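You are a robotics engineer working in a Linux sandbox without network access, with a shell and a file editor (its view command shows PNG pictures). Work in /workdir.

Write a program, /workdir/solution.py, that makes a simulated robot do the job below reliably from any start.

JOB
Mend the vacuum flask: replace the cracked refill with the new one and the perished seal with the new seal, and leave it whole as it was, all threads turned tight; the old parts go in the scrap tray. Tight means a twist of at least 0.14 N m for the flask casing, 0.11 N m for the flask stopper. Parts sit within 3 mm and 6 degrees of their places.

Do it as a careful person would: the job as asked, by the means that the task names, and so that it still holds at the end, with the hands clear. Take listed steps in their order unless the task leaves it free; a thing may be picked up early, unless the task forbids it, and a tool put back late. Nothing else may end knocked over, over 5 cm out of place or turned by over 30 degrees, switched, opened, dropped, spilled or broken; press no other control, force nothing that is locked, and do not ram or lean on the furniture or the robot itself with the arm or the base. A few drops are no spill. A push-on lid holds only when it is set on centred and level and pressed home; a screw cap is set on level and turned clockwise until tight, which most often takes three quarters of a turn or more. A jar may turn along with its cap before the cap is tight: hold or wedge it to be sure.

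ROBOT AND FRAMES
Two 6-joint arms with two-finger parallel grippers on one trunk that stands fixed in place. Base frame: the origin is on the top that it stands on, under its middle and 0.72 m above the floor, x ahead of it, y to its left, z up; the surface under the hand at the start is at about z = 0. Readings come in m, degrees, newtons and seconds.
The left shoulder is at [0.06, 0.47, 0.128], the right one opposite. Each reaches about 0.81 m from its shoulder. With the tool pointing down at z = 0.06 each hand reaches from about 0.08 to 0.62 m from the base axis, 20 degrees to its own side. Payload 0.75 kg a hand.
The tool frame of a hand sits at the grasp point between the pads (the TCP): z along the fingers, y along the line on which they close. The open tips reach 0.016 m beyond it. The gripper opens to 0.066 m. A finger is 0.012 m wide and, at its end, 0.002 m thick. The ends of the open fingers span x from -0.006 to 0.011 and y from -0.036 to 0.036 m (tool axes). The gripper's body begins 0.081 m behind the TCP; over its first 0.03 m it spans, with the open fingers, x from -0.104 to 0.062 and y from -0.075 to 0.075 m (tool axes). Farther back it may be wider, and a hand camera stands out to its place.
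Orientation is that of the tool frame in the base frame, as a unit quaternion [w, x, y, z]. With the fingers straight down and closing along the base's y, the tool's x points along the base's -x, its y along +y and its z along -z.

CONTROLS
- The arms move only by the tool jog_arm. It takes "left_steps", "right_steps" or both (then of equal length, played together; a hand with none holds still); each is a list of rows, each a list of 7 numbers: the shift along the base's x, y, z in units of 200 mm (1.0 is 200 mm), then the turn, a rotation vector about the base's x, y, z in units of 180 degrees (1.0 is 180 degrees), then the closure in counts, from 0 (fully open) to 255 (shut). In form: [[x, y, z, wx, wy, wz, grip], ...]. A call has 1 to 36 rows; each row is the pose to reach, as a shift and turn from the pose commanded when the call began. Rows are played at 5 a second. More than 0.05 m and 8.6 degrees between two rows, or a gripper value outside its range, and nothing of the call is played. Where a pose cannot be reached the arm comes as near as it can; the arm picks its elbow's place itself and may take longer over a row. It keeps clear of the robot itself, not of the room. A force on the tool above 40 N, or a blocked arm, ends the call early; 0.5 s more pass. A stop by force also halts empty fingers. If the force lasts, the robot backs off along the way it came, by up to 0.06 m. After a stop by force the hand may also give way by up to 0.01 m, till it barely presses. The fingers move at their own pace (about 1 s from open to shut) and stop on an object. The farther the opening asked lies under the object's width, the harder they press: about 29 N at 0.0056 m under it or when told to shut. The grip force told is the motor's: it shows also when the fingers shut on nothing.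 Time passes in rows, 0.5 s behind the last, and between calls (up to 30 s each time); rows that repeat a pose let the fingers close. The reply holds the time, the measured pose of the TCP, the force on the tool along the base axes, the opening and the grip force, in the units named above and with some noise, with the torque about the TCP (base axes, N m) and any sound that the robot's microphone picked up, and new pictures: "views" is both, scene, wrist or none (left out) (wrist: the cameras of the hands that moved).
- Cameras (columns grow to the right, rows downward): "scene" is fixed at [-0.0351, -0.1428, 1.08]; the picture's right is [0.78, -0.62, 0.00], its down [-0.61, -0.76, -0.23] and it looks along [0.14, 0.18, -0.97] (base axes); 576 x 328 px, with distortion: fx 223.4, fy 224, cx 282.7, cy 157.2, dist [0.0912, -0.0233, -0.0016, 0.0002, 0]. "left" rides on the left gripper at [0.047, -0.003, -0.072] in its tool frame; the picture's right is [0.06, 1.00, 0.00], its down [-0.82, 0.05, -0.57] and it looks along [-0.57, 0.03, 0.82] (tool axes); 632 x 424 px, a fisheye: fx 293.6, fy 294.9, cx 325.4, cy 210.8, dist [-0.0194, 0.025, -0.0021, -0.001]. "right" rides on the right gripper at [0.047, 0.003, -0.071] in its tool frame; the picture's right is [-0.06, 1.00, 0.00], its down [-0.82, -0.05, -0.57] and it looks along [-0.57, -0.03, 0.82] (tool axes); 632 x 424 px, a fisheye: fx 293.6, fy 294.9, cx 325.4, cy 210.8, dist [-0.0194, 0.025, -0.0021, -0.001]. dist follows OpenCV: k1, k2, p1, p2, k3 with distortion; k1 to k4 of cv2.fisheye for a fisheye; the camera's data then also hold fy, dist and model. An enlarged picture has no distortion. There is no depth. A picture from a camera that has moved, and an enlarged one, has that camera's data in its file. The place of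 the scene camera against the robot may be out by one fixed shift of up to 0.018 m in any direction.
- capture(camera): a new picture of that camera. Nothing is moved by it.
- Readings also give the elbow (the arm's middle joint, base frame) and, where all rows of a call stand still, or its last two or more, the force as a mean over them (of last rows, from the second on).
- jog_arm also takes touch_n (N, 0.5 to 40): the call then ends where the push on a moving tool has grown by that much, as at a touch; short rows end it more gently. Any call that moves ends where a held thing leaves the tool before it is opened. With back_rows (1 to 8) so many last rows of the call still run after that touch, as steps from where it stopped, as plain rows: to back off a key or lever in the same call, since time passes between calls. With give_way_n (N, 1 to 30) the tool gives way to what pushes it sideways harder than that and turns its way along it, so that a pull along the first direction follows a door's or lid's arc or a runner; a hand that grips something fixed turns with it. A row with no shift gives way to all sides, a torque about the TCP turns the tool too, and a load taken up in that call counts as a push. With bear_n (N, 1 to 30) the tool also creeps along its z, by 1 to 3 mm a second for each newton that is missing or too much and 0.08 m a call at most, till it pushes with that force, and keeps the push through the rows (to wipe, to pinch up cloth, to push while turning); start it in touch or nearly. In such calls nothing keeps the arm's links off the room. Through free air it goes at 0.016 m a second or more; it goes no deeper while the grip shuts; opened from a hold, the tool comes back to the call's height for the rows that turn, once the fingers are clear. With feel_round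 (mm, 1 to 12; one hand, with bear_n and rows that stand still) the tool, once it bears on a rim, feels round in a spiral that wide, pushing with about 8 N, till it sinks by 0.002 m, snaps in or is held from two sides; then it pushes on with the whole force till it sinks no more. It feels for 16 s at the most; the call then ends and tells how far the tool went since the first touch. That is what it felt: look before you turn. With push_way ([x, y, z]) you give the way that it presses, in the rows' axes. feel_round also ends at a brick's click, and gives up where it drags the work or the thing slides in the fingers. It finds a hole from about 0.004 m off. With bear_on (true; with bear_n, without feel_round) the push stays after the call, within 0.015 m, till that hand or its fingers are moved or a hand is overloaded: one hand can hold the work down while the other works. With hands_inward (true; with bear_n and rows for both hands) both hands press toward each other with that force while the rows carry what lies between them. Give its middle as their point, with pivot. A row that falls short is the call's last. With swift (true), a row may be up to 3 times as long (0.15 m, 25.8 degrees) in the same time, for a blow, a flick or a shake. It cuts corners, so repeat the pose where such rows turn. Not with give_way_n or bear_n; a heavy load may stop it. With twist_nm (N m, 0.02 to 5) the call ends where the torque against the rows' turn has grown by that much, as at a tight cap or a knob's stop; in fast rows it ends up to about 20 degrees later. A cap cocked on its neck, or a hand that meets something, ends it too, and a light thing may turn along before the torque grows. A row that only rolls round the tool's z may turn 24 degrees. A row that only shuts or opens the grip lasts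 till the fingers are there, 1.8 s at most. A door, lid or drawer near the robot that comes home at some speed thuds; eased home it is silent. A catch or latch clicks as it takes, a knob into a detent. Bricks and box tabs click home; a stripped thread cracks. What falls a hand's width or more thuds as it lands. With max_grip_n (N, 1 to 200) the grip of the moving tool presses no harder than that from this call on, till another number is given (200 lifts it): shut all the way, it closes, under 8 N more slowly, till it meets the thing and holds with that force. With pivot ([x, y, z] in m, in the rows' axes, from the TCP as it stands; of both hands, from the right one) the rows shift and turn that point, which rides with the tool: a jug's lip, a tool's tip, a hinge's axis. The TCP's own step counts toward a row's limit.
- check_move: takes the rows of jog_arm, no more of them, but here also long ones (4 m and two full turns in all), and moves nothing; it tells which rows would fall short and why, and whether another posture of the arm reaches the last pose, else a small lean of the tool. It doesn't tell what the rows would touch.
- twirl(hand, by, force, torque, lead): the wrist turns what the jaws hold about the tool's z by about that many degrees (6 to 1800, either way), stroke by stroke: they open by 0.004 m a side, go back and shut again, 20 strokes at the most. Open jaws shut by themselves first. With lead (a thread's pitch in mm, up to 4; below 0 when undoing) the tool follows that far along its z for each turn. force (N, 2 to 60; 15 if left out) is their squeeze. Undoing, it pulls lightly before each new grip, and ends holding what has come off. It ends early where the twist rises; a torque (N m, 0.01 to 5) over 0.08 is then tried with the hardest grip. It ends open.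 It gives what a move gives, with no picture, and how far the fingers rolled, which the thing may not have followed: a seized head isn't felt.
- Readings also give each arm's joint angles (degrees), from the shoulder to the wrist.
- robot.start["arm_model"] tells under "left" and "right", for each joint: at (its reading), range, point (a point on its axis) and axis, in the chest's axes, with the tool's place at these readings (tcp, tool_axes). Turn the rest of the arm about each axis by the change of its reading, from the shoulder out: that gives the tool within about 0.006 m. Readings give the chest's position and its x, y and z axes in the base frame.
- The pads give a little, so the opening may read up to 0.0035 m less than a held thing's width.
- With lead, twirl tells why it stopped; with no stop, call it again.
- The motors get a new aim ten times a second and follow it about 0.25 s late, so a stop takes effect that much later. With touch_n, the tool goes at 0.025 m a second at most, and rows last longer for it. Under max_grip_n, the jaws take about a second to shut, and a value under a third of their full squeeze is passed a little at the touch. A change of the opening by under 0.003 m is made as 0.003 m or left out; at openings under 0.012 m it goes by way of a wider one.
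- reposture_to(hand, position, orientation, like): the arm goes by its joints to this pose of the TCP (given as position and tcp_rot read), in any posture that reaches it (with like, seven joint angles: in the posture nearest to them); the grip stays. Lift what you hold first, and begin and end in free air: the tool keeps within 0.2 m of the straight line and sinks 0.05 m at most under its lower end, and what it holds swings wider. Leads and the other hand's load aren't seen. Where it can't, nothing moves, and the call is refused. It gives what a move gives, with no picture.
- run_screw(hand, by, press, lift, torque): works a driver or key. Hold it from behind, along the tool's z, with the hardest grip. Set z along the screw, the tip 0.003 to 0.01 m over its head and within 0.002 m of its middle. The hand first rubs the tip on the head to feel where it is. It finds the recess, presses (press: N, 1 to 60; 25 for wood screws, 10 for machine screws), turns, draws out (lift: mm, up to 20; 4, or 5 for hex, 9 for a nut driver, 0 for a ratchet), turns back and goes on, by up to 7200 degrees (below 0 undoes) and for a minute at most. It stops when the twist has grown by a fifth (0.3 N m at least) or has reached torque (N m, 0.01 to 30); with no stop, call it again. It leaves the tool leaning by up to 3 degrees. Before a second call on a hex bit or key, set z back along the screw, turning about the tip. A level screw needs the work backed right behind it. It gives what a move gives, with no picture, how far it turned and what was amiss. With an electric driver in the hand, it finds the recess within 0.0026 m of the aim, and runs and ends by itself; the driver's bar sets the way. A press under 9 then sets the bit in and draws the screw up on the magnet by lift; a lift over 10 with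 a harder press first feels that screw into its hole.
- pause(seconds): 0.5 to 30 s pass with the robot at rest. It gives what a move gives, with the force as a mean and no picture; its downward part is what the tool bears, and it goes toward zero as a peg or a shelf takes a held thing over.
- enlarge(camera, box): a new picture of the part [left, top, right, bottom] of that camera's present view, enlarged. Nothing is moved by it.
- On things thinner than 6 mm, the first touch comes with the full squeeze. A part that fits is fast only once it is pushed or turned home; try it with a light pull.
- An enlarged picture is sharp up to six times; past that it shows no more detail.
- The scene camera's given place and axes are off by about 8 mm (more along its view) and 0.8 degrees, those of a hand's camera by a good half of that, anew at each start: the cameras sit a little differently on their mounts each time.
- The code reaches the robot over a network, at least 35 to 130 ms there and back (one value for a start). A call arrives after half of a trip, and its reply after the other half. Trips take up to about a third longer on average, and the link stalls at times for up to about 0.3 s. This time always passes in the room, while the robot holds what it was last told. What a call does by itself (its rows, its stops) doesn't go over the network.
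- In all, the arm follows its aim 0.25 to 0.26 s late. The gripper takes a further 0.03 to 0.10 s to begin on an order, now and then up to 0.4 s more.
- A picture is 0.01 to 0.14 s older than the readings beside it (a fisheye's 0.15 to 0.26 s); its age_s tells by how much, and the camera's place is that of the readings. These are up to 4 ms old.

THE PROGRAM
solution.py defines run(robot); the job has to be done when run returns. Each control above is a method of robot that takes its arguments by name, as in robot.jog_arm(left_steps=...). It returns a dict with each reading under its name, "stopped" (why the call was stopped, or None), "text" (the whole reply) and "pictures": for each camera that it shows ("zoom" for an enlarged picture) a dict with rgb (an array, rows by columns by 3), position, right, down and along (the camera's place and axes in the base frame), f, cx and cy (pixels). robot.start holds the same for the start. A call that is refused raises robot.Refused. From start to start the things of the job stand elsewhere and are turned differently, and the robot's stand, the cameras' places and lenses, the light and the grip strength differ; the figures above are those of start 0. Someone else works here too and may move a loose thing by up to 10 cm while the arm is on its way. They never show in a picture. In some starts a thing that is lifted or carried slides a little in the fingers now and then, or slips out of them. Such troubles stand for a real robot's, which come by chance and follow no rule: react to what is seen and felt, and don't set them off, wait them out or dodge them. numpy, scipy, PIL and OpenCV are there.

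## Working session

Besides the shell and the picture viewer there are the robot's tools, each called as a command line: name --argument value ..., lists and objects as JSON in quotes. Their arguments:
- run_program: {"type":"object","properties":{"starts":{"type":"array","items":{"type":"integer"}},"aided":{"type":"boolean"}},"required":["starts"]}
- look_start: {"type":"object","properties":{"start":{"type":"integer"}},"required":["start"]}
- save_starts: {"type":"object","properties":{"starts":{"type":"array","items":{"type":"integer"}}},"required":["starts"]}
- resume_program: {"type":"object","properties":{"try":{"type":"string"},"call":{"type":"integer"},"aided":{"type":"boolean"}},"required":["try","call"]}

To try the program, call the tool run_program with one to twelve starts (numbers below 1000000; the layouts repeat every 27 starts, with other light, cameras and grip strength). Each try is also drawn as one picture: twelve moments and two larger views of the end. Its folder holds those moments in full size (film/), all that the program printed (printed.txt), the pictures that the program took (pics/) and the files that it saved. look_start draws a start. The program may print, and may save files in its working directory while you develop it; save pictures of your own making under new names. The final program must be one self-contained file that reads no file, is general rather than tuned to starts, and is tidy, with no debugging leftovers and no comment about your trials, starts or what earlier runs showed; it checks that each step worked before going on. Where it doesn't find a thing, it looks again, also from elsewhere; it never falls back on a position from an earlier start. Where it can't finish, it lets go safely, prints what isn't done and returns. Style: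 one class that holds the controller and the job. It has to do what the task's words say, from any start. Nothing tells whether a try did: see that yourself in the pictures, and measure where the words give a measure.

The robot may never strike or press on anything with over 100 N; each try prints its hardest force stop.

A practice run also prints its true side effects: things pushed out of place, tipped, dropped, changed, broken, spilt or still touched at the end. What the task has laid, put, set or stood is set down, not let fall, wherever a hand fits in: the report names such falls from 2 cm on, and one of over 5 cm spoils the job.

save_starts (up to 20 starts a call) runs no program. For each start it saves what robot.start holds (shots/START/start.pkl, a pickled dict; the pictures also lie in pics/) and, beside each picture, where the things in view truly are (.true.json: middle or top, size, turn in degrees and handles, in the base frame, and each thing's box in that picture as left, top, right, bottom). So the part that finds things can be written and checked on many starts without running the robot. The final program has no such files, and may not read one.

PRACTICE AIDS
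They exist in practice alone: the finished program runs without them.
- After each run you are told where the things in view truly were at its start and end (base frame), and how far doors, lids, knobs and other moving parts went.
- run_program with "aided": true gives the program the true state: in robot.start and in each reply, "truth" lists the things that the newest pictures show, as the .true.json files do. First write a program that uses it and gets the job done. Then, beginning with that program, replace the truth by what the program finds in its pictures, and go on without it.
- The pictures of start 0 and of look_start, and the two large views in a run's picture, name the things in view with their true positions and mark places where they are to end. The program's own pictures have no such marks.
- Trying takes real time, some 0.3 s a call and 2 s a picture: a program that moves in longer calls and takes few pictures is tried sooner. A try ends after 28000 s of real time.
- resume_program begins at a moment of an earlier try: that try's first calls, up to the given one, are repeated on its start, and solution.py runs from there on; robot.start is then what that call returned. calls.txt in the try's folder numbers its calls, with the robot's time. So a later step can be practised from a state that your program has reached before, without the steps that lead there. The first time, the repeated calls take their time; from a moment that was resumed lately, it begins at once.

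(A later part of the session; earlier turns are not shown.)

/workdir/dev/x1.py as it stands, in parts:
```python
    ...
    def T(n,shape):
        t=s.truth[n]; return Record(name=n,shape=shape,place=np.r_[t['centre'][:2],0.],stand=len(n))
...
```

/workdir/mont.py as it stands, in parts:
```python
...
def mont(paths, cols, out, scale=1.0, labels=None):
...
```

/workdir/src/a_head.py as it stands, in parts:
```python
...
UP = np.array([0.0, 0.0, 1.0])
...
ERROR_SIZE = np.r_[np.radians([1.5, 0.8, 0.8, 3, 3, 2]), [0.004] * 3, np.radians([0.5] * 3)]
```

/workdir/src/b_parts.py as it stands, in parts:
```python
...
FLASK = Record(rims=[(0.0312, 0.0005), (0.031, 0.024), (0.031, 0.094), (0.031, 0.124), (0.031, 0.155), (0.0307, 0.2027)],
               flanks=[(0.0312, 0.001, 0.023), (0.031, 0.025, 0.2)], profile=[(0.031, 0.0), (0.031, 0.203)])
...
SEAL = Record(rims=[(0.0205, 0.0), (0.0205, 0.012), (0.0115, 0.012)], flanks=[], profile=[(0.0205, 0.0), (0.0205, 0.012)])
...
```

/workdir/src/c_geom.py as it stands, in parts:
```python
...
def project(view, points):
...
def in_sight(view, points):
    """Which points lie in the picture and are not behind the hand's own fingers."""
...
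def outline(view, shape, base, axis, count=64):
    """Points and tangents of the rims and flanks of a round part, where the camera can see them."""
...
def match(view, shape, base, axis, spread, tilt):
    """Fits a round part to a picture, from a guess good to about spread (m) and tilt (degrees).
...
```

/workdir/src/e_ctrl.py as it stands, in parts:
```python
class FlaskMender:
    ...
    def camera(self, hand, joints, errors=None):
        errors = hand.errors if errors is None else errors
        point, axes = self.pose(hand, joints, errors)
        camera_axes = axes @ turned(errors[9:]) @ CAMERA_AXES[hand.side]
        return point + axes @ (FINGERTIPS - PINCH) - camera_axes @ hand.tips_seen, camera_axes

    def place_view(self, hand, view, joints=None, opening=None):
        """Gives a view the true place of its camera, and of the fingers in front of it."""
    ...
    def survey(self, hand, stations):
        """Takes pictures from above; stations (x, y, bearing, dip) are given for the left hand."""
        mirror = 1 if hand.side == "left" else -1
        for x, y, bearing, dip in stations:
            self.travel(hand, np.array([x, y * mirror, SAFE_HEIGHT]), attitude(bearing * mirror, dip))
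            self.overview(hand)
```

```bash
cd /workdir && cat src/e_ctrl.py && cat dev/dbg.py dev/x1.py dev/m.sh look.sh
```

```text
class FlaskMender:
    """The controller of both arms, and the job."""

    def __init__(self, robot):
        self.robot = robot
        self.reading = dict(robot.start)
        self.hands = [Record(side=side, errors=np.zeros(12), closure=OPEN, load=None, sightings=[],
                             lens=make_view(robot.start["pictures"][side]),
                             tips_seen=(FINGERTIPS - CAMERA_AT[side]) @ CAMERA_AXES[side])
                      for side in ("left", "right")]
        self.overviews = []
        self.things = []
        self.tray = None
        self.clutter = None

    # ---- Readings and the model of the arms ----

    def call(self, control, **arguments):
        reply = getattr(self.robot, control)(**arguments)
        self.reading.update(reply)
        return reply

    def opening(self, hand):
        return self.reading[hand.side + "_opening"]

    def read_pose(self, hand):
        w, x, y, z = self.reading[hand.side + "_tcp_rot"]
        return np.array(self.reading[hand.side + "_position"]), Rotation.from_quat([x, y, z, w]).as_matrix()

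    def joints(self, hand):
        """The joint angles as read, sharpened by the finer reading of the tool's pose."""
        told = np.radians(np.delete(self.reading[hand.side + "_joint angles"], 2))
        sharp = inverse(hand.side, *self.read_pose(hand), told[3])
        return sharp if np.abs(sharp - told).max() < 0.03 else told

    def pose(self, hand, joints=None, errors=None):
        """Where the pinch point truly is, and the tool's true axes."""
        joints = self.joints(hand) if joints is None else joints
        errors = hand.errors if errors is None else errors
        tcp, axes = forward(hand.side, joints + errors[:6])[:2]
        return tcp + errors[6:9] + axes @ PINCH, axes

    def solve(self, hand, point, axes):
        """The joint readings that truly put the pinch point there; NaN where the arm can't."""
        joints = inverse(hand.side, point - axes @ PINCH - hand.errors[6:9], axes) - hand.errors[:6]
        within = ((joints > JOINT_LOW) & (joints < JOINT_HIGH)).all(-1, keepdims=True)
        return np.where(within, joints, np.nan)

    def camera(self, hand, joints, errors=None):
        errors = hand.errors if errors is None else errors
        point, axes = self.pose(hand, joints, errors)
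        camera_axes = axes @ turned(errors[9:]) @ CAMERA_AXES[hand.side]
        return point + axes @ (FINGERTIPS - PINCH) - camera_axes @ hand.tips_seen, camera_axes

    def place_view(self, hand, view, joints=None, opening=None):
        """Gives a view the true place of its camera, and of the fingers in front of it."""
        view.hand = hand
        view.joints = self.joints(hand) if joints is None else joints
        view.opening = self.opening(hand) if opening is None else opening
        view.eye, view.axes = self.camera(hand, view.joints)
        point, axes = self.pose(hand, view.joints)
        corners = FINGER + FINGERTIPS - PINCH + [0, view.opening / 2, 0]
        view.fingers = [ConvexHull(point + (corners * [1, side, 1]) @ axes.T).equations - [0, 0, 0, 0.0005]
                        for side in (-1, 1)]
        return view

    # ---- Plain moves ----

    def play(self, hand, poses, closure=None, **options):
        """Takes the tool through poses (as read), one to a row."""
        hand.closure = hand.closure if closure is None else closure
        tcp, axes = self.read_pose(hand)
        for first in range(0, len(poses), 36):
            part = poses[first:first + 36]
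            rows = [[*((p - tcp) / 0.2).tolist(), *(turn_between(axes, a) / np.pi).tolist(), hand.closure]
                    for p, a in part]
            reply = self.call("jog_arm", **{hand.side + "_steps": rows}, views="none", **options)
            if reply["stopped"]:
                break
            tcp, axes = part[-1]
        return reply

    def nudge(self, hand, shift=(0, 0, 0), turn=(0, 0, 0), step=0.02, hold=0, **options):
        """Shifts and turns the tool along a straight line."""
        tcp, axes = self.read_pose(hand)
        shift, turn = np.array(shift, float), np.array(turn, float)
        count = int(max(np.linalg.norm(shift) / step, np.linalg.norm(turn) / 0.12)) + 1
        poses = [(tcp + shift * k / count, turned(turn * k / count) @ axes) for k in range(1, count + 1)]
        return self.play(hand, poses + poses[-1:] * hold, **options)

    def way_to(self, hand, point, axes):
        """The shift and turn, as read, that would bring the hand to a true pose."""
        joints = inverse(hand.side, point - axes @ PINCH - hand.errors[6:9], axes, self.joints(hand)[3])
        if np.isnan(joints).any():
            raise RuntimeError(f"the {hand.side} hand can't reach its aim")
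        aim, aim_axes = forward(hand.side, joints - hand.errors[:6])[:2]
        tcp, now = self.read_pose(hand)
        return aim - tcp, turn_between(now, aim_axes)

    def glide(self, hand, point, axes, **options):
        return self.nudge(hand, *self.way_to(hand, point, axes), **options)

    def settle(self, hand, point, axes, within=0.001):
        """Goes to a true pose nearby and works off what the soft joints leave over."""
        for attempt in range(7):
            shift, turn = self.way_to(hand, point, axes)
            if np.linalg.norm(shift * [1, 1, 0.6]) < within and np.linalg.norm(turn) < 10 * within + 0.002:
                return
            gain = 1.0 if attempt == 0 and np.linalg.norm(shift) > 0.008 else 0.7
            self.nudge(hand, gain * shift, gain * turn)

    def grip(self, hand, closure, **options):
        return self.nudge(hand, hold=2, closure=closure, **options)

    # ---- Keeping clear ----

    def balls(self, hand, joints, load=None):
        """Middles and radii of balls that cover the hand, its load and, last of all, nine for the arm."""
        tcp, axes, elbow, wrist = forward(hand.side, joints + hand.errors[:6])
        finger = FINGER_BALLS + [0, WIDEST / 2, 0, 0]
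        local = np.vstack([finger, finger * [1, -1, 1, 1], HAND_BALLS] + ([] if load is None else [load]))
        middles = [tcp[..., None, :] + np.einsum("...ij,kj->...ki", axes, local[:, :3])]
        for start, end, shares in ((wrist, elbow, [0.15, 0.3, 0.45, 0.6, 0.8]), (elbow, SHOULDER[hand.side], [0, 0.2, 0.4, 0.6])):
            middles.append(start[..., None, :] + (end - start)[..., None, :] * np.array(shares)[:, None])
        return np.concatenate(middles, -2) + hand.errors[6:9], np.r_[local[:, 3], [0.04] * 5, [0.055] * 4]

    def room_at(self, points, ignore=()):
        """The distance of points from the post, the tray, the job's things and whatever else stands there."""
        gaps = [gap_to_cylinder(points, POST_FOOT, 0.052, 0.1),
                np.linalg.norm(np.cross(points - POST_FOOT, POST_WAY), axis=-1) - POST_RADIUS]
        gaps += [gap_to_cylinder(points, thing.place, thing.shape.profile[0][0], thing.place[2] + thing.shape.profile[-1][1])
                 for thing in self.things if thing.place is not None and not any(thing is other for other in ignore)]
        if self.tray is not None:
            local = np.abs((points - self.tray.place) @ about(2, np.radians(self.tray.bearing)))[..., :2] - TRAY_SIZE / 2
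            sideways = np.linalg.norm(np.maximum(local, 0), axis=-1) + np.minimum(local.max(-1), 0)
            gaps.append(gap_to_prism(sideways, points, TRAY_RIM))
        if self.clutter is not None:
            cells = np.rint(np.nan_to_num(points[..., :2] - MAP_CORNER) / MAP_CELL).astype(int)
            cells = np.clip(cells, 0, np.array(self.clutter.shape) - 1)
            gaps.append(gap_to_prism(self.clutter[cells[..., 0], cells[..., 1]], points, CLUTTER_HEIGHT))
        return np.min(gaps, 0)

    def clearance(self, hand, joints, ignore=(), load=None, other_arm=True, table=False):
        """The least gap round the arm in each of these postures; -1 for one that it can't take."""
        middles, radii = self.balls(hand, joints, load)
        gaps = self.room_at(middles, ignore)
        for side, shoulder in SHOULDER.items():
            part = slice(0, -9 if side == hand.side else None)
            for radius, height in ((0.105, 0.02), (0.062, 0.17)):
                gaps[..., part] = np.minimum(gaps[..., part], gap_to_cylinder(middles[..., part, :], shoulder, radius, height))
        if other_arm:
            other = self.hands[hand is self.hands[0]]
            for middle, radius in zip(*self.balls(other, self.joints(other), other.load)):
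                gaps = np.minimum(gaps, np.linalg.norm(middles - middle, axis=-1) - radius)
        if table:
            gaps = np.minimum(gaps, middles[..., 2] + 0.012)
        return np.nan_to_num((gaps - radii).min(-1), nan=-1.0)

    def plan_route(self, hand, goal, ignore=()):
        """Corners (joint angles) of a short, low way to the goal that keeps well clear of everything."""
        start = self.joints(hand)
        ends, end_axes = self.pose(hand, np.array([start, goal]))
        middle, middle_axes = self.pose(hand, (start + goal) / 2)
        detours = grid(*[[0, -0.06, 0.06, -0.13, 0.13]] * 2).reshape(-1, 3)
        routes = []
        for level in (0, 0.05, 0.1, 0.15, 0.19, 0.23, 0.27, 0.3, 0.33):
            raised = np.vstack([ends, middle + detours])
            raised[:, 2] = np.maximum(raised[:, 2], level)
            corners = self.solve(hand, raised, np.concatenate([end_axes, [middle_axes] * len(detours)]))
            corners[:2] = np.where(np.isnan(corners[:2]), [start, goal], corners[:2])
            routes += [[start, corners[0], via, corners[1], goal]
                       for via in [corners[:2].mean(0), *corners[2:]] if not np.isnan(via).any()]
        routes = np.array(routes)
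        legs = np.diff(routes, axis=1)
        postures = routes[:, :-1, None] + legs[:, :, None] * np.linspace(0.05, 1, 12)[:, None]
        gaps = self.clearance(hand, postures, ignore, hand.load, table=True)
        lengths = np.linalg.norm(legs * [1, 1, 1, 0.5, 0.5, 0.2], axis=-1)
        tight = (np.maximum(0.03 - gaps, 0) / 0.01) ** 3
        best = np.argmin(lengths.sum(1) + (tight.mean(2) * (lengths + 0.1)).sum(1) + 0.3 * tight.max((1, 2)))
        return routes[best], gaps[best].min()

    def travel(self, hand, point, axes, ignore=()):
        """Takes the hand through free air to a true pose."""
        goal = self.solve(hand, point, axes)
        if np.isnan(goal).any():
            raise RuntimeError(f"the {hand.side} hand can't reach its aim")
        corners, gap = self.plan_route(hand, goal, ignore)
        pace = 0.02 if hand.load is not None else 0.04
        poses = []
        for start, end in zip(corners[:-1], corners[1:]):
            tcps, turns = forward(hand.side, np.linspace(start, end, 41))[:2]
            shift = np.linalg.norm(np.diff(tcps, axis=0), axis=1).max()
            turn = max(np.linalg.norm(turn_between(a, b)) for a, b in zip(turns[:-1], turns[1:]))
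            count = int(np.ceil(40 * max(shift / pace, turn / 0.13, np.abs(end - start).max() / 40 / 0.15) - 0.02))
            poses += list(zip(*forward(hand.side, np.linspace(start, end, count + 1)[1:])[:2]))
        if poses:
            return self.play(hand, poses)

    # ---- Looking ----

    def close_up(self, hand, points, margin=0.012):
        """An enlarged picture round these points."""
        self.call("pause", seconds=0.5)
        lens = self.place_view(hand, hand.lens)
        pixels = project(lens, (points[:, None] + margin * np.vstack([np.eye(3), -np.eye(3)])).reshape(-1, 3))
        size = np.array(lens.rgb.shape[1::-1])
        box = np.r_[np.clip(pixels.min(0), 0, size - 40), np.clip(pixels.max(0), 40, size)]
        picture = self.call("enlarge", camera=hand.side, box=[int(edge) for edge in box])["pictures"]["zoom"]
        return self.place_view(hand, make_view(picture))

    def find_own_fingers(self, hand):
        """Learns how the camera sits on the hand."""
        view = make_view(self.call("enlarge", camera=hand.side, box=[170, 90, 480, 290])["pictures"]["zoom"])
        view.eye, view.axes = CAMERA_AT[hand.side], CAMERA_AXES[hand.side]
        tips, share = find_fingertips(view, self.opening(hand))
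        if share > 0.5:
            hand.tips_seen = (tips - view.eye) @ view.axes
        return share > 0.5

    def learn(self, hand, view, thing, found):
        """Adds a sighting of an upright thing, and fits the arm's errors to all of its sightings."""
        height, both = thing.shape.profile[-1][1], np.kron(np.eye(2), view.axes)
        weights = np.linalg.cholesky(np.linalg.inv(both.T @ found.spread @ both)).T
        hand.sightings.append(Record(joints=view.joints, stand=thing.stand, level=thing.place[2] + height, weights=weights,
                                     top=(found.base + found.axis * height - view.eye) @ view.axes, axis=found.axis @ view.axes))
        sightings = hand.sightings
        joints, weights, tops, axes, levels = (np.array([getattr(s, key) for s in sightings])
                                               for key in ("joints", "weights", "top", "axis", "level"))
        stands = np.unique([s.stand for s in sightings], return_inverse=True)[1]
        trust = 0.4 + 0.6 * 0.7 ** np.arange(len(sightings))[::-1]

        def misses(x, rows=slice(None)):
            eyes, cameras = self.camera(hand, joints[rows], x[:12] * ERROR_SIZE)
            truly = np.column_stack([0.01 * x[12:].reshape(-1, 2)[stands], levels])[rows]
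            off = np.hstack([np.einsum("ni,nij->nj", truly - eyes, cameras) - tops[rows], np.cross(axes[rows], cameras[:, 2])])
            return np.einsum("nij,nj->ni", weights[rows], off) * trust[rows, None]

        def softened(x):
            miss = misses(x)
            return np.r_[x[:12], (miss / (1 + (miss ** 2).sum(1, keepdims=True) / 9) ** 0.25).ravel()]

        eyes, cameras = self.camera(hand, joints)
        places = np.zeros((stands.max() + 1, 2))
        places[stands] = (eyes + np.einsum("nij,nj->ni", cameras, tops))[:, :2]
        x = least_squares(softened, np.r_[hand.errors / ERROR_SIZE, 100 * places.ravel()]).x
        hand.errors = x[:12] * ERROR_SIZE
        latest = least_squares(lambda xy: misses(np.r_[x[:12], np.tile(xy, len(places))], slice(-1, None))[0], 100 * places[stands[-1]])
        thing.place = np.r_[0.01 * latest.x, thing.place[2]]

    def measure(self, hand, thing, spread=0.004, tilt=1.5):
        """Looks closely at a standing thing; true if it is where it is expected, and its place is then exact."""
        ends = thing.place + np.outer([0, thing.shape.profile[-1][1]], UP)
        view = self.close_up(hand, ends, thing.shape.profile[0][0] + 1.5 * spread + 0.004)
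        found = match(view, thing.shape, thing.place, UP, spread, tilt)
        self.debug_fit(view, thing, found)
        if found.share < 0.45:
            return False
        self.learn(hand, view, thing, found)
        return True

    def overview(self, hand):
        self.call("pause", seconds=0.5)
        view = self.place_view(hand, make_view(self.call("capture", camera=hand.side)["pictures"][hand.side]))
        self.overviews.append(view)
        return view

    def survey(self, hand, stations):
        """Takes pictures from above; stations (x, y, bearing, dip) are given for the left hand."""
        mirror = 1 if hand.side == "left" else -1
        for x, y, bearing, dip in stations:
            self.travel(hand, np.array([x, y * mirror, SAFE_HEIGHT]), attitude(bearing * mirror, dip))
            self.overview(hand)

import pickle, os, time
np.set_printoptions(precision=4, suppress=True, linewidth=200)
OUT=open('out.txt','w')
def say(*a): print(*a,file=OUT,flush=True)
def mm(v): return (np.asarray(v)*1000).round(1)
class Dbg(FlaskMender):
    def __init__(s,robot):
        s.n=0; s.k=0; s.truth={}; s.log=[]; s.fits=[]
        super().__init__(robot); s.note(robot.start)
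    def note(s,r):
        for t in r.get('truth') or []:
            if 'centre' in t: s.truth[t['name']]=t
    def call(s,control,**kw):
        s.n+=1
        try: r=super().call(control,**kw)
        except s.robot.Refused as e: say(f'   !! [{s.n}] REFUSED',control,str(e)[:300]); raise
        s.note(r); s.log.append((control,kw,{k:v for k,v in r.items() if k not in('pictures','text','truth')}))
        odd=[x[:170] for x in r['text'].split('\n') if not x.startswith(('left_','right_','chest','time_s','left joints','right joints','truth')) and 'times; it has' not in x and x.strip() and x!='taken']
        if odd: say(f'   !! [{s.n}]',control,odd)
        return r
    def show(s,h,tag=''):
        L=s.reading; p,R=s.pose(h); n=h.side
        say(f"[{s.n}] {tag} t={L['time_s']} {n[0]} p={mm(p)} z={R[:,2].round(3)} F={L[n+'_ft_force']} T={L[n+'_wrist_torque']} o={L[n+'_opening']} gf={L[n+'_grip_force']} q={np.degrees(s.joints(h)).round(0)}")
    def tr(s,*names):
        for n,t in s.truth.items():
            if any(a in n for a in names) and 'carton' not in n: say('   T',n,t['centre'],'yaw',t['yaw'],'tilt',t['tilt'],t['foot_top_z'])
    def plan_route(s,hand,goal,ignore=()):
        t=time.time(); c,g=super().plan_route(hand,goal,ignore)
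        if g<0.015: say(f'   route {hand.side} gap {g*1000:.0f} to',mm(s.pose(hand,goal)[0]))
        return c,g
    def travel(s,hand,point,axes,*a,**k):
        r=super().travel(hand,point,axes,*a,**k); d=np.degrees(s.joints(hand)-s.solve(hand,point,axes))
        if np.abs(d).max()>6: say(f'   [{s.n}] travel ended off',d.round(0))
        return r
    def debug_fit(s,view,thing,found,shape=None):
        s.k+=1; im=cv2.cvtColor(view.rgb,cv2.COLOR_RGB2BGR).copy(); shape=shape or thing.shape
        for p in project(view,outline(view,shape,found.base,found.axis)[0]): cv2.circle(im,(int(p[0]*8),int(p[1]*8)),9,(0,255,0),-1,cv2.LINE_AA,3)
        cv2.imwrite(f'fit{s.k:02d}.jpg',im); h=shape.profile[-1][1]
        say(f'   [{s.n}] fit{s.k:02d} {view.hand.side[0]} {thing.name} share {found.share:.2f} top',mm(found.base+found.axis*h),'exp',mm(thing.place+UP*h),'tilt',np.degrees(found.axis[:2]).round(1))
        s.fits.append(dict(name=thing.name,view=plain(view),base=found.base,axis=found.axis,place=thing.place))
def plain(v): return {k:(x.side if k=='hand' else x) for k,x in vars(v).items()}
def run(robot):
    s=Dbg(robot); say(os.getcwd(),os.path.exists('/workdir/layouts.pkl'))
    for h in s.hands:
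        p,R=s.pose(h)
        if p[2]<SAFE_HEIGHT-0.03: s.glide(h,np.r_[p[:2],SAFE_HEIGHT-0.02],R)
        say(s.find_own_fingers(h)); m=1 if h.side=='left' else -1
        s.travel(h,np.array([0.22,0.4*m,SAFE_HEIGHT]),attitude(-90*m))
    def T(n,shape):
        t=s.truth[n]; return Record(name=n,shape=shape,place=np.r_[t['centre'][:2],0.],stand=len(n))
    for h in s.hands: s.survey(h,STATIONS)
    flask=T('flask casing',FLASK)
    for h in s.hands:
        w=flask.place-SHOULDER[h.side]; r=np.hypot(*w[:2]); az=bearing_of(w)
        flask.place=T('flask casing',FLASK).place
        rr=np.clip(r-0.16,0.2,0.38); dip=np.degrees(np.arctan2(0.3,r-rr+0.05))+16
        s.travel(h,np.r_[SHOULDER[h.side][:2],SAFE_HEIGHT]+toward(az)*rr,attitude(az,min(dip,90)))
        for k in range(1): s.measure(h,flask,0.015,3)
        say(h.side,mm(flask.place),np.degrees(h.errors[:6]).round(1))
        m=1 if h.side=='left' else -1
        s.travel(h,np.array([0.22,0.4*m,SAFE_HEIGHT]),attitude(-90*m))
    pickle.dump(dict(views=[plain(v) for v in s.overviews],fits=s.fits,truth=s.truth,hands={h.side:(h.errors,h.tips_seen) for h in s.hands}),open('survey.pkl','wb'))
#!/bin/bash
cd /workdir; cat src/*.py dev/dbg.py "$@" > solution.py; python3 -m pyflakes solution.py 2>/dev/null; python3 -c "import ast;ast.parse(open('/workdir/solution.py').read())"
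#!/bin/bash
# look.sh run cols scale files...
cd /workdir; r=$1; c=$2; s=$3; shift 3
python3 - "$r" "$c" "$s" "$@" <<'P'
import sys,glob
from mont import mont
r,c,s=sys.argv[1:4]; fs=[f for p in sys.argv[4:] for f in sorted(glob.glob(f'runs/{r}/{p}'))]
mont(fs,int(c),'v/a.png',float(s),labels=[f.split('/')[-1] for f in fs])
P
```

```bash
cd /workdir && ls runs && for d in runs/021*; do echo $d; cat $d/out.txt | tail -n +2 | cut -c1-200; done | head -120; cat mont.py
```

```text
002_start1
004_start9
005_start16
006_start16
007_start16
008_start16
009_start16
009_start43
009_start70
010_start16
011_start6
012_start6
013_start6
014_start6
015_start6
016_start6
017_start6
018_start6
019_start6
020_start23
020_start4
021_start113
021_start144
021_start174
021_start202
021_start230
021_start259
021_start27
021_start289
021_start319
021_start348
021_start55
021_start83
runs/021_start113
True
True
   [43] fit01 l flask casing share 0.90 top [  73.7 -220.8  205.8] exp [  74. -225.  203.] tilt [2.7 0.4]
left [  87.3 -219.3    0. ] [ 0.   0.1  0.1 -2.4  0.2 -0.6]
   [47] fit02 r flask casing share 0.90 top [  75.2 -231.5  203.4] exp [  74. -225.  203.] tilt [0.8 0.7]
right [  79.9 -227.4    0. ] [-0.   0.   0.1 -0.7 -0.8 -0. ]
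runs/021_start144
True
True
   [43] fit01 l flask casing share 0.90 top [129.3 -80.  205.5] exp [138. -79. 203.] tilt [3.4 1.2]
left [149.6 -73.3   0. ] [-0.   0.   0.  -3.4  0.7 -0.5]
   [47] fit02 r flask casing share 0.90 top [135.7 -64.7 213.3] exp [138. -79. 203.] tilt [-2.  -2.6]
right [123.9 -78.2   0. ] [-0.   0.1  0.   1.4  2.8  0.2]
runs/021_start174
True
True
   [43] fit01 l flask casing share 0.92 top [193.2  10.3 195.2] exp [184.   2. 203.] tilt [-1.2 -2.3]
left [185.6  -2.1   0. ] [-0.  -0.1 -0.1  1.6 -1.7  0.2]
   [47] fit02 r flask casing share 0.83 top [184.9   4.1 203.6] exp [184.   2. 203.] tilt [ 0.7 -0.4]
right [188.9   1.5   0. ] [ 0.  -0.  -0.  -0.7  0.3 -0.1]
runs/021_start202
True
True
   [43] fit01 l flask casing share 0.84 top [   9.  -150.9  189.7] exp [   0. -149.  203.] tilt [-4.5 -1.2]
left [ -16.4 -155.     0. ] [-0.  -0.3 -0.3  4.  -1.1  0.9]
   [47] fit02 r flask casing share 0.95 top [ -11.8 -141.7  209.6] exp [   0. -149.  203.] tilt [ 1.1 -1.5]
right [  -5.2 -148.7    0. ] [ 0.   0.1  0.2 -0.7  1.4 -0.1]
runs/021_start230
True
True
   [43] fit01 l flask casing share 0.93 top [116.1 -75.9 214.1] exp [117. -73. 203.] tilt [0.3 1.5]
left [118.5 -70.4   0. ] [-0.   0.3  0.3 -0.5  0.9 -0.1]
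   [47] fit02 r flask casing share 0.92 top [124.4 -73.6 197.8] exp [117. -73. 203.] tilt [-2.1  1.1]
right [110.6 -68.3   0. ] [-0.  -0.1 -0.2  2.2 -0.5  0.3]
runs/021_start259
True
True
   [43] fit01 l flask casing share 0.91 top [174.5  24.  192.4] exp [167.  10. 203.] tilt [-0.6 -3.1]
left [170.1   7.    0. ] [-0.  -0.1 -0.   1.2 -2.7  0.2]
   [47] fit02 r flask casing share 0.89 top [149.3  13.7 211.2] exp [167.  10. 203.] tilt [ 4.4 -2.4]
right [176.    1.3   0. ] [-0.   0.2  0.2 -4.7  1.  -0.7]
runs/021_start27
True
True
   [43] fit01 l flask casing share 0.89 top [ 89.6 -69.9 212.2] exp [109. -63. 203.] tilt [2.9 2. ]
left [107.2 -60.1   0. ] [-0.   0.2  0.2 -2.9  1.5 -0.4]
   [47] fit02 r flask casing share 0.88 top [106.  -66.2 201.9] exp [109. -63. 203.] tilt [ 4.1 -0.4]
right [131.5 -69.2   0. ] [-0.   0.   0.  -4.  -0.  -0.6]
runs/021_start289
True
True
   [43] fit01 l flask casing share 0.89 top [133.5 -17.4 185.9] exp [118. -31. 203.] tilt [ 0.3 -3.3]
left [134.8 -33.1   0. ] [-0.  -0.3 -0.3  0.  -2.6  0. ]
   [47] fit02 r flask casing share 0.88 top [144.7 -45.1 188.6] exp [118. -31. 203.] tilt [-4.5  3.8]
right [115.7 -25.    0. ] [-0.  -0.2 -0.2  4.9 -2.5  0.8]
runs/021_start319
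False
True
   [43] fit01 l flask casing share 0.89 top [166.4 276.6 212.4] exp [184. 281. 203.] tilt [1.2 3.2]
left [175.6 290.4   0. ] [-0.   0.5  0.7 -2.8  0.9  0. ]
   [47] fit02 r flask casing share 0.82 top [165.1 279.7 196. ] exp [184. 281. 203.] tilt [-0.3  0.2]
right [163.4 278.6   0. ] [-0.  -0.3 -0.3  0.3  0.3  0.1]
runs/021_start348
True
True
   [43] fit01 l flask casing share 0.88 top [134.   20.2 199.5] exp [119.  19. 203.] tilt [-2.6 -1.2]
left [117.6  13.9   0. ] [-0.  -0.1 -0.1  2.7 -0.7  0.4]
   [47] fit02 r flask casing share 0.91 top [134.9  11.3 194.7] exp [119.  19. 203.] tilt [-1.6  1.8]
right [124.9  20.3   0. ] [-0.  -0.2 -0.2  1.7 -1.3  0.3]
runs/021_start55
True
True
   [43] fit01 l flask casing share 0.92 top [ 253.3 -369.5  199.9] exp [ 257. -370.  203.] tilt [1.5 0.6]
left [ 259.6 -365.4    0. ] [-0.  -0.2 -0.3 -1.3  0.6 -0.4]
   [47] fit02 r flask casing share 0.90 top [ 251.2 -373.7  201.4] exp [ 257. -370.  203.] tilt [2.6 1.3]
right [ 264.9 -366.9    0. ] [-0.  -0.1 -0.1 -0.1 -2.6  0. ]
runs/021_start83
True
True
   [43] fit01 l flask casing share 0.82 top [ 72.4 115.  208.6] exp [ 86. 119. 203.] tilt [2.3 1.4]
left [ 87.8 122.4   0. ] [-0.   0.1  0.1 -2.4  1.1 -0.4]
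   [47] fit02 r flask casing share 0.90 top [ 77.1 107.1 198.3] exp [ 86. 119. 203.] tilt [5.5 1.1]
right [108.2 113.9   0. ] [-0.   0.1  0.1 -5.  -1.5 -0.9]
import sys, cv2, numpy as np
def mont(paths, cols, out, scale=1.0, labels=None):
    ims=[cv2.imread(p) if isinstance(p,str) else p for p in paths]
    h=max(i.shape[0] for i in ims); w=max(i.shape[1] for i in ims)
    rows=(len(ims)+cols-1)//cols
    M=np.zeros((rows*h,cols*w,3),np.uint8)
    for k,i in enumerate(ims):
        i=i.copy()
        lab=labels[k] if labels else (paths[k][-28:] if isinstance(paths[k],str) else str(k))
        cv2.putText(i,str(lab),(4,14),0,0.45,(0,255,255),1)
        M[(k//cols)*h:(k//cols)*h+i.shape[0],(k%cols)*w:(k%cols)*w+i.shape[1]]=i
    if scale!=1: M=cv2.resize(M,None,fx=scale,fy=scale,interpolation=cv2.INTER_AREA)
    cv2.imwrite(out,M)
if __name__=='__main__':
    mont(sys.argv[3:],int(sys.argv[2]),sys.argv[1])
def plot(panels,out,W=1300,H=130):
    cols=[(0,0,0),(0,0,255),(0,160,0),(255,0,0),(200,0,200),(0,160,200)]; ims=[]
    for title,series in panels:
        im=np.full((H,W,3),255,np.uint8); lo=min(np.min(s) for s in series); hi=max(np.max(s) for s in series)+1e-9
        y0=int(H-8-(0-lo)/(hi-lo)*(H-16)); cv2.line(im,(0,y0),(W,y0),(200,200,200),1)
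        for s,c in zip(series,cols):
            pts=np.stack([np.linspace(60,W-5,len(s)),H-8-(np.array(s)-lo)/(hi-lo)*(H-16)],1).astype(np.int32)
            cv2.polylines(im,[pts],False,c,1,cv2.LINE_AA)
            for p in pts: cv2.circle(im,tuple(map(int,p)),2,c,-1)
        for t,y in((f'{hi:.2f}',12),(title,H//2),(f'{lo:.2f}',H-4)): cv2.putText(im,t,(2,y),0,0.4,(0,0,0),1)
        im[-1]=0; ims.append(im)
    cv2.imwrite(out,np.vstack(ims))
```

```bash
cd /workdir && cat > dev/off.py <<'E'
import sys,glob,pickle
sys.path.insert(0,'/workdir')
src=''.join(open(f).read() for f in sorted(glob.glob('/workdir/src/*.py')))
exec(compile(src,'src','exec'))
from mont import mont
np.set_printoptions(precision=4, suppress=True, linewidth=200)
def mm(v): return (np.asarray(v)*1000).round(1)
SURV=sorted(glob.glob('/workdir/runs/02[01]_start*/survey.pkl'))
def load(f):
    d=pickle.load(open(f,'rb')); d['views']=[Record(**v) for v in d['views']]; return d
def bgr(a): return cv2.cvtColor(a,cv2.COLOR_RGB2BGR).copy()
E
python3 - <<'E'
import sys; sys.path.insert(0,'dev')
from off import *
d=load('runs/021_start113/survey.pkl')
mont([bgr(v.rgb) for v in d['views']],3,'v/a.png',0.8,labels=[v.hand+str(i) for i,v in enumerate(d['views'])])
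for n,t in d['truth'].items(): print(n,t['centre'],t.get('size'),t.get('yaw'))
E
```

```text
flask foot [0.074, -0.225, 0.018] [0.062, 0.062, 0.036] -75.0
new refill [0.187, -0.148, 0.073] [0.047, 0.047, 0.145] 171.0
new seal [0.048, -0.095, 0.006] [0.041, 0.041, 0.012] 92.0
flask casing [0.074, -0.225, 0.103] [0.062, 0.062, 0.158] -75.0
flask cup [0.074, -0.225, 0.179] [0.062, 0.062, 0.048] -75.0
leaflet [0.331, 0.335, 0.133] [0.42, 0.193, 0.265] -91.0
mug [0.55, -0.27, 0.048] [0.116, 0.078, 0.095] 110.0
carton of flask cups [0.54, -0.5, 0.045] [0.2, 0.13, 0.09] -85.0
scrap tray [0.072, 0.266, 0.015] [0.15, 0.23, 0.03] -84.0
```

View /workdir/v/a.png

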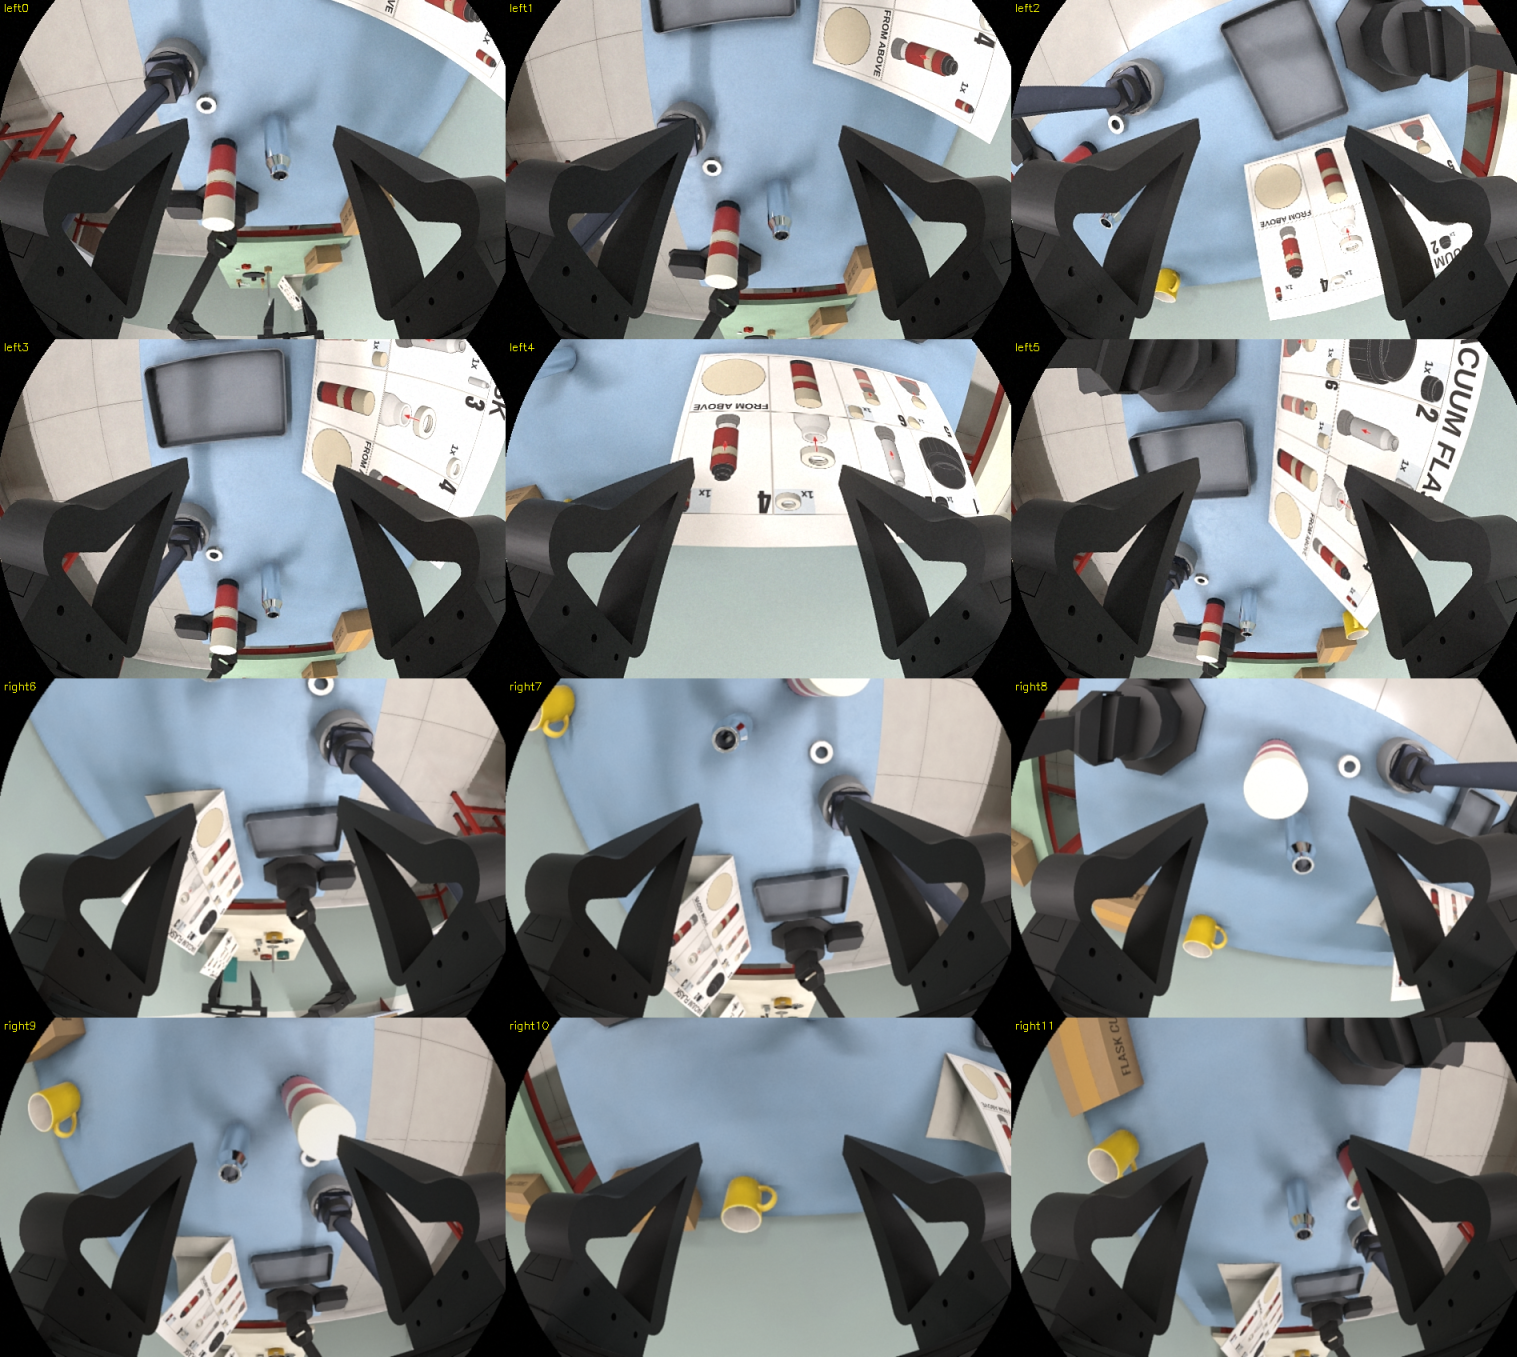

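```bash
cd /workdir && cat > dev/cal1.py <<'E'
from off import *
import time
class Fake(FlaskMender):
    def __init__(s,d):
        s.hands=[Record(side=n,errors=np.zeros(12),tips_seen=d['hands'][n][1],sightings=[]) for n in('left','right')]
        s.overviews=d['views']; s.things=[]; s.tray=None; s.clutter=None
        for v in s.overviews: v.hand=s.hands[v.hand=='right']; s.place_view(v.hand,v,v.joints,v.opening)
    def replace(s):
        for v in s.overviews: s.place_view(v.hand,v,v.joints,v.opening)
def ba(s,h,S):
    J=np.array([a['joints'] for a in S]); W=np.array([a['W'] for a in S]); top=np.array([a['top'] for a in S]); ax=np.array([a['axis'] for a in S]); T=np.array([a['T'] for a in S])
    def off(x):
        e,c=s.camera(h,J,x*ERROR_SIZE)
        return np.hstack([np.einsum('ni,nij->nj',T-e,c)-top,np.cross(ax,c[:,2])]),c
    def f(x):
        m=np.einsum('nij,nj->ni',W,off(x)[0]); return np.r_[x,(m/(1+(m**2).sum(1,keepdims=True)/9)**0.25).ravel()]
    x=least_squares(f,h.errors/ERROR_SIZE).x; h.errors=x*ERROR_SIZE
    return off(x)[0]
def calib(d,verbose=False):
    s=Fake(d); T=d['truth']; S={h.side:[] for h in s.hands}
    for name,shape,spread,tilt in(('flask casing',FLASK,0.02,4),('new seal',SEAL,0.006,1),):
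        p=np.r_[T[name]['centre'][:2],0]; H=shape.profile[-1][1]
        for i,v in enumerate(s.overviews):
            if not in_sight(v,p+np.outer([0.1*H,0.5*H,H],UP)).all(): continue
            f=match(v,shape,p,UP,spread,tilt)
            if f.share<0.6: continue
            both=np.kron(np.eye(2),v.axes); sp=f.spread+np.diag([0.0008]*3+[0.003]*3)**2
            S[v.hand.side].append(dict(i=i,name=name,share=f.share,joints=v.joints,W=np.linalg.cholesky(np.linalg.inv(both.T@sp@both)).T,top=(f.base+f.axis*H-v.eye)@v.axes,axis=f.axis@v.axes,T=p+UP*H))
        for h in s.hands:
            if S[h.side]:
                o=ba(s,h,S[h.side])
                if verbose and name=='new seal':
                    print(h.side,np.degrees(h.errors[:6]).round(1),mm(h.errors[6:9]),np.degrees(h.errors[9:]).round(1))
                    for a,r in zip(S[h.side],o): print('   ',a['i'],a['name'][:8],round(a['share'],2),mm(r[:3]),np.degrees(r[3:]).round(1))
        s.replace()
    return s
if __name__=='__main__':
    out={}
    for k,f in enumerate(SURV):
        d=load(f); t=time.time(); print(f); s=calib(d,k<3); out[f]={h.side:h.errors for h in s.hands}
        print(round(time.time()-t,1),[np.degrees(h.errors[:6]).round(1) for h in s.hands])
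    pickle.dump(out,open('/workdir/v/cal.pkl','wb'))
E
cd dev && python3 cal1.py
```

```text
/workdir/runs/020_start23/survey.pkl
left [ 0.7  0.4 -0.   0.1 -0.2 -1.9] [0.4 1.2 1.5] [-0.1  0.1  0.1]
    1 flask ca 0.93 [-0.9  3.6 -7.8] [  3.4 -10.7  -7.6]
    2 flask ca 0.89 [ 0.  -0.4 -0.4] [-0.1  0.1  0. ]
    3 flask ca 0.93 [ 0.2 -0.3  0.1] [0.  0.1 0.1]
    5 flask ca 0.94 [ 0.1 -0.3 -1.9] [0.1 0.3 0.2]
    2 new seal 0.73 [ -9.9   4.  -16.7] [0.5 0.7 0.4]
    4 new seal 0.85 [ -6.8   9.1 -10.2] [ 0.3 -1.  -0.8]
    5 new seal 1.0 [-0.1  3.6 -5. ] [ 0.1 -0.2 -0.2]
right [-0.   0.2 -0.4 -0.7  1.2  3. ] [-0.2 -1.2  3.8] [0.3 0.2 0.2]
    6 flask ca 0.9 [-0.1 -0.3  0.7] [0.2 0.  0. ]
    7 flask ca 0.9 [ 0.2  0.1 -0.2] [ 0.1 -0.  -0. ]
    9 flask ca 0.91 [ 0.2 -0.6 -1.7] [ 0.4 -0.1 -0. ]
    11 flask ca 0.9 [0.9 4.5 6.1] [ 2.1 -0.4 -0.2]
1.6 [array([ 0.7,  0.4, -0. ,  0.1, -0.2, -1.9]), array([-0. ,  0.2, -0.4, -0.7,  1.2,  3. ])]
/workdir/runs/020_start4/survey.pkl
left [-0.3  0.1 -0.5  0.8 -0.4  0.6] [-0.3  2.3  3.2] [ 0.   0.3 -0. ]
    0 flask ca 0.9 [ 0.2 -0.2  0. ] [ 0. -0. -0.]
    1 flask ca 0.89 [-0.1 -0.1  0.5] [ 0.1 -0.  -0. ]
    3 flask ca 0.94 [-0.4 -0.2 -1.7] [0.2 0.  0. ]
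    5 flask ca 0.94 [ 0.4 -0.5 -0.9] [0.6 0.1 0. ]
right [-0.7 -0.3 -0.1  1.4  1.6  0.4] [ 5.7 -1.6  1. ] [-0.2 -0.1  0. ]
    6 flask ca 0.92 [ 0.2  0.4 -0.7] [-0.2  0.2  0.3]
    7 flask ca 0.88 [-0.1  0.1 -0.9] [-0.2  0.2  0.2]
    8 flask ca 0.87 [ 4.5  2.  11.3] [ 1.2 -0.7 -0.4]
    9 flask ca 0.91 [-0.4  0.3 -1.5] [-0.   0.2  0.2]
    11 flask ca 0.94 [ 0.5 -0.6  1.3] [0.6 0.1 0.1]
    8 new seal 1.0 [-0.2  3.4 -6.1] [-0.1  0.   0. ]
    9 new seal 0.93 [ -3.9   6.9 -10.4] [ 0.3 -1.2 -0.8]
1.6 [array([-0.3,  0.1, -0.5,  0.8, -0.4,  0.6]), array([-0.7, -0.3, -0.1,  1.4,  1.6,  0.4])]
/workdir/runs/021_start113/survey.pkl
left [ 0.7  0.6 -0.4 -1.4  0.1 -1. ] [ 0.8 -2.5  2.5] [-1.   0.1  0.1]
    0 flask ca 0.98 [-0.9  0.5  2.8] [0.7 0.1 0.1]
    1 flask ca 0.98 [-0.2  0.8  3.4] [0.7 0.2 0.2]
    3 flask ca 1.0 [-0.6  0.4  0.9] [0.7 0.2 0.1]
    5 flask ca 0.98 [-0.6  0.5  0. ] [0.8 0.4 0.3]
    0 new seal 0.94 [ 2.   3.1 -8.7] [-0.5 -0.1 -0.2]
    1 new seal 0.93 [  4.7   0.3 -17. ] [0.2 0.3 0.2]
    3 new seal 0.98 [ 1.6 -1.5 -9. ] [-0.3 -0.1 -0.1]
    5 new seal 0.96 [ 3.1 -2.5 -8.5] [-1.  -0.3 -0.2]
right [-0.2  0.1 -0.  -0.4 -0.8 -0.1] [-5.   2.  -0.2] [ 0. -0. -0.]
    8 flask ca 0.89 [ 0.6 -0.9  1.3] [0. 0. 0.]
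    9 flask ca 0.89 [ 0.4 -0.3  0.4] [ 0.1 -0.2 -0.1]
    6 new seal 0.98 [-0.8  1.7 -1.8] [ 0.2 -0.1 -0.1]
    7 new seal 0.92 [ -2.8   4.2 -11.2] [ 0.8 -0.8 -0.6]
    8 new seal 0.95 [ -4.3   4.9 -11.8] [ 0.6 -0.8 -0.5]
    11 new seal 0.8 [ -4.9  -0.7 -14.2] [-1.   0.5  0.3]
1.3 [array([ 0.7,  0.6, -0.4, -1.4,  0.1, -1. ]), array([-0.2,  0.1, -0. , -0.4, -0.8, -0.1])]
/workdir/runs/021_start144/survey.pkl
1.6 [array([ 1.1, -0.1,  0.1, -3.3,  0.5, -1.9]), array([-0.4,  0.1, -0.1,  0.9,  2.5,  0.4])]
/workdir/runs/021_start174/survey.pkl
1.6 [array([-0.5, -0.1, -0.2,  1.7, -1.4,  0.3]), array([-0.1, -0.1, -0.3, -0.7,  0.9, -1.8])]
/workdir/runs/021_start202/survey.pkl
1.2 [array([-0.9, -0.6, -0.5,  3.6, -0. ,  1.2]), array([ 0.2,  0.3,  0. , -0.5,  1.6,  0.6])]
/workdir/runs/021_start230/survey.pkl
1.4 [array([ 0.6,  1.2, -0.2, -0.3,  0.5,  1.1]), array([ 0. , -0.3, -0.3,  1.4,  0.1,  1.5])]
/workdir/runs/021_start259/survey.pkl
1.5 [array([-0. , -0.1, -0.1,  1.1, -2.7,  2. ]), array([ 1.2,  0.9, -0.1, -4.8,  0.8, -1. ])]
/workdir/runs/021_start27/survey.pkl
1.5 [array([ 0.7,  0.5, -0. , -3.6,  1.5,  0.8]), array([ 0.8,  0.1, -0. , -3.2, -0.6, -4.7])]
/workdir/runs/021_start289/survey.pkl
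1.6 [array([-0.5, -0. , -0.9,  1.8, -2.5, -2.2]), array([-0.6, -0.3, -0.1,  4.7, -2.6,  1.3])]
/workdir/runs/021_start319/survey.pkl
1.4 [array([ 1.1,  1.3,  0.2, -2.9,  1.5,  0.5]), array([ 0.7, -0.2, -0.2, -2.5, -0.6,  3.7])]
/workdir/runs/021_start348/survey.pkl
1.5 [array([-1. , -0.1, -0.3,  2.9,  0.2, -1.3]), array([-0.5, -0.5, -0.1,  2.3, -1.2, -1.3])]
/workdir/runs/021_start55/survey.pkl
1.4 [array([ 0.5,  0.2, -0.5, -1.9,  0.5,  0.1]), array([ 0.3, -0.1, -0.3, -0.8, -2.4,  3.3])]
/workdir/runs/021_start83/survey.pkl
1.4 [array([ 0.5,  0.2, -0.1, -2.2,  1.1, -0.2]), array([ 2.1,  0.3, -0.1, -4.4, -1.4, -0.7])]
```

```bash
cd /workdir/dev && cat > cal2.py <<'E'
from cal1 import *
CAL=pickle.load(open('/workdir/v/cal.pkl','rb'))
def get(f):
    d=load(f); s=Fake(d)
    for h in s.hands: h.errors=CAL[f][h.side]
    s.replace(); return d,s
def crop(v,shape,base,axis=UP,size=330,draw=True,pad=14):
    P=outline(v,shape,base,axis)[0]
    if len(P)<20: return None
    px=project(v,P); c=(px.min(0)+px.max(0))/2; r=(px.max(0)-px.min(0)).max()/2+pad; k=size/2/r
    M=np.array([[k,0,size/2-k*c[0]],[0,k,size/2-k*c[1]]]); im=cv2.warpAffine(bgr(v.rgb),M,(size,size),flags=cv2.INTER_CUBIC)
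    if draw:
        for p in px[::1]: q=(p-c)*k+size/2; cv2.circle(im,(int(q[0]*8),int(q[1]*8)),7,(0,255,0),-1,cv2.LINE_AA,3)
    return im
if __name__=='__main__':
    POST=Record(rims=[(0.05,0.0),(0.05,0.06)],flanks=[(0.05,0,0.06)],profile=[(0.05,0),(0.05,0.06)])
    ims=[]
    for f in SURV[2:5]:
        d,s=get(f)
        for i in (0,2,7,8):
            im=crop(s.overviews[i],POST,np.zeros(3))
            if im is not None: ims.append(im)
    mont(ims,4,'../v/a.png')
E
python3 cal2.py
```

```text
(no output)
```

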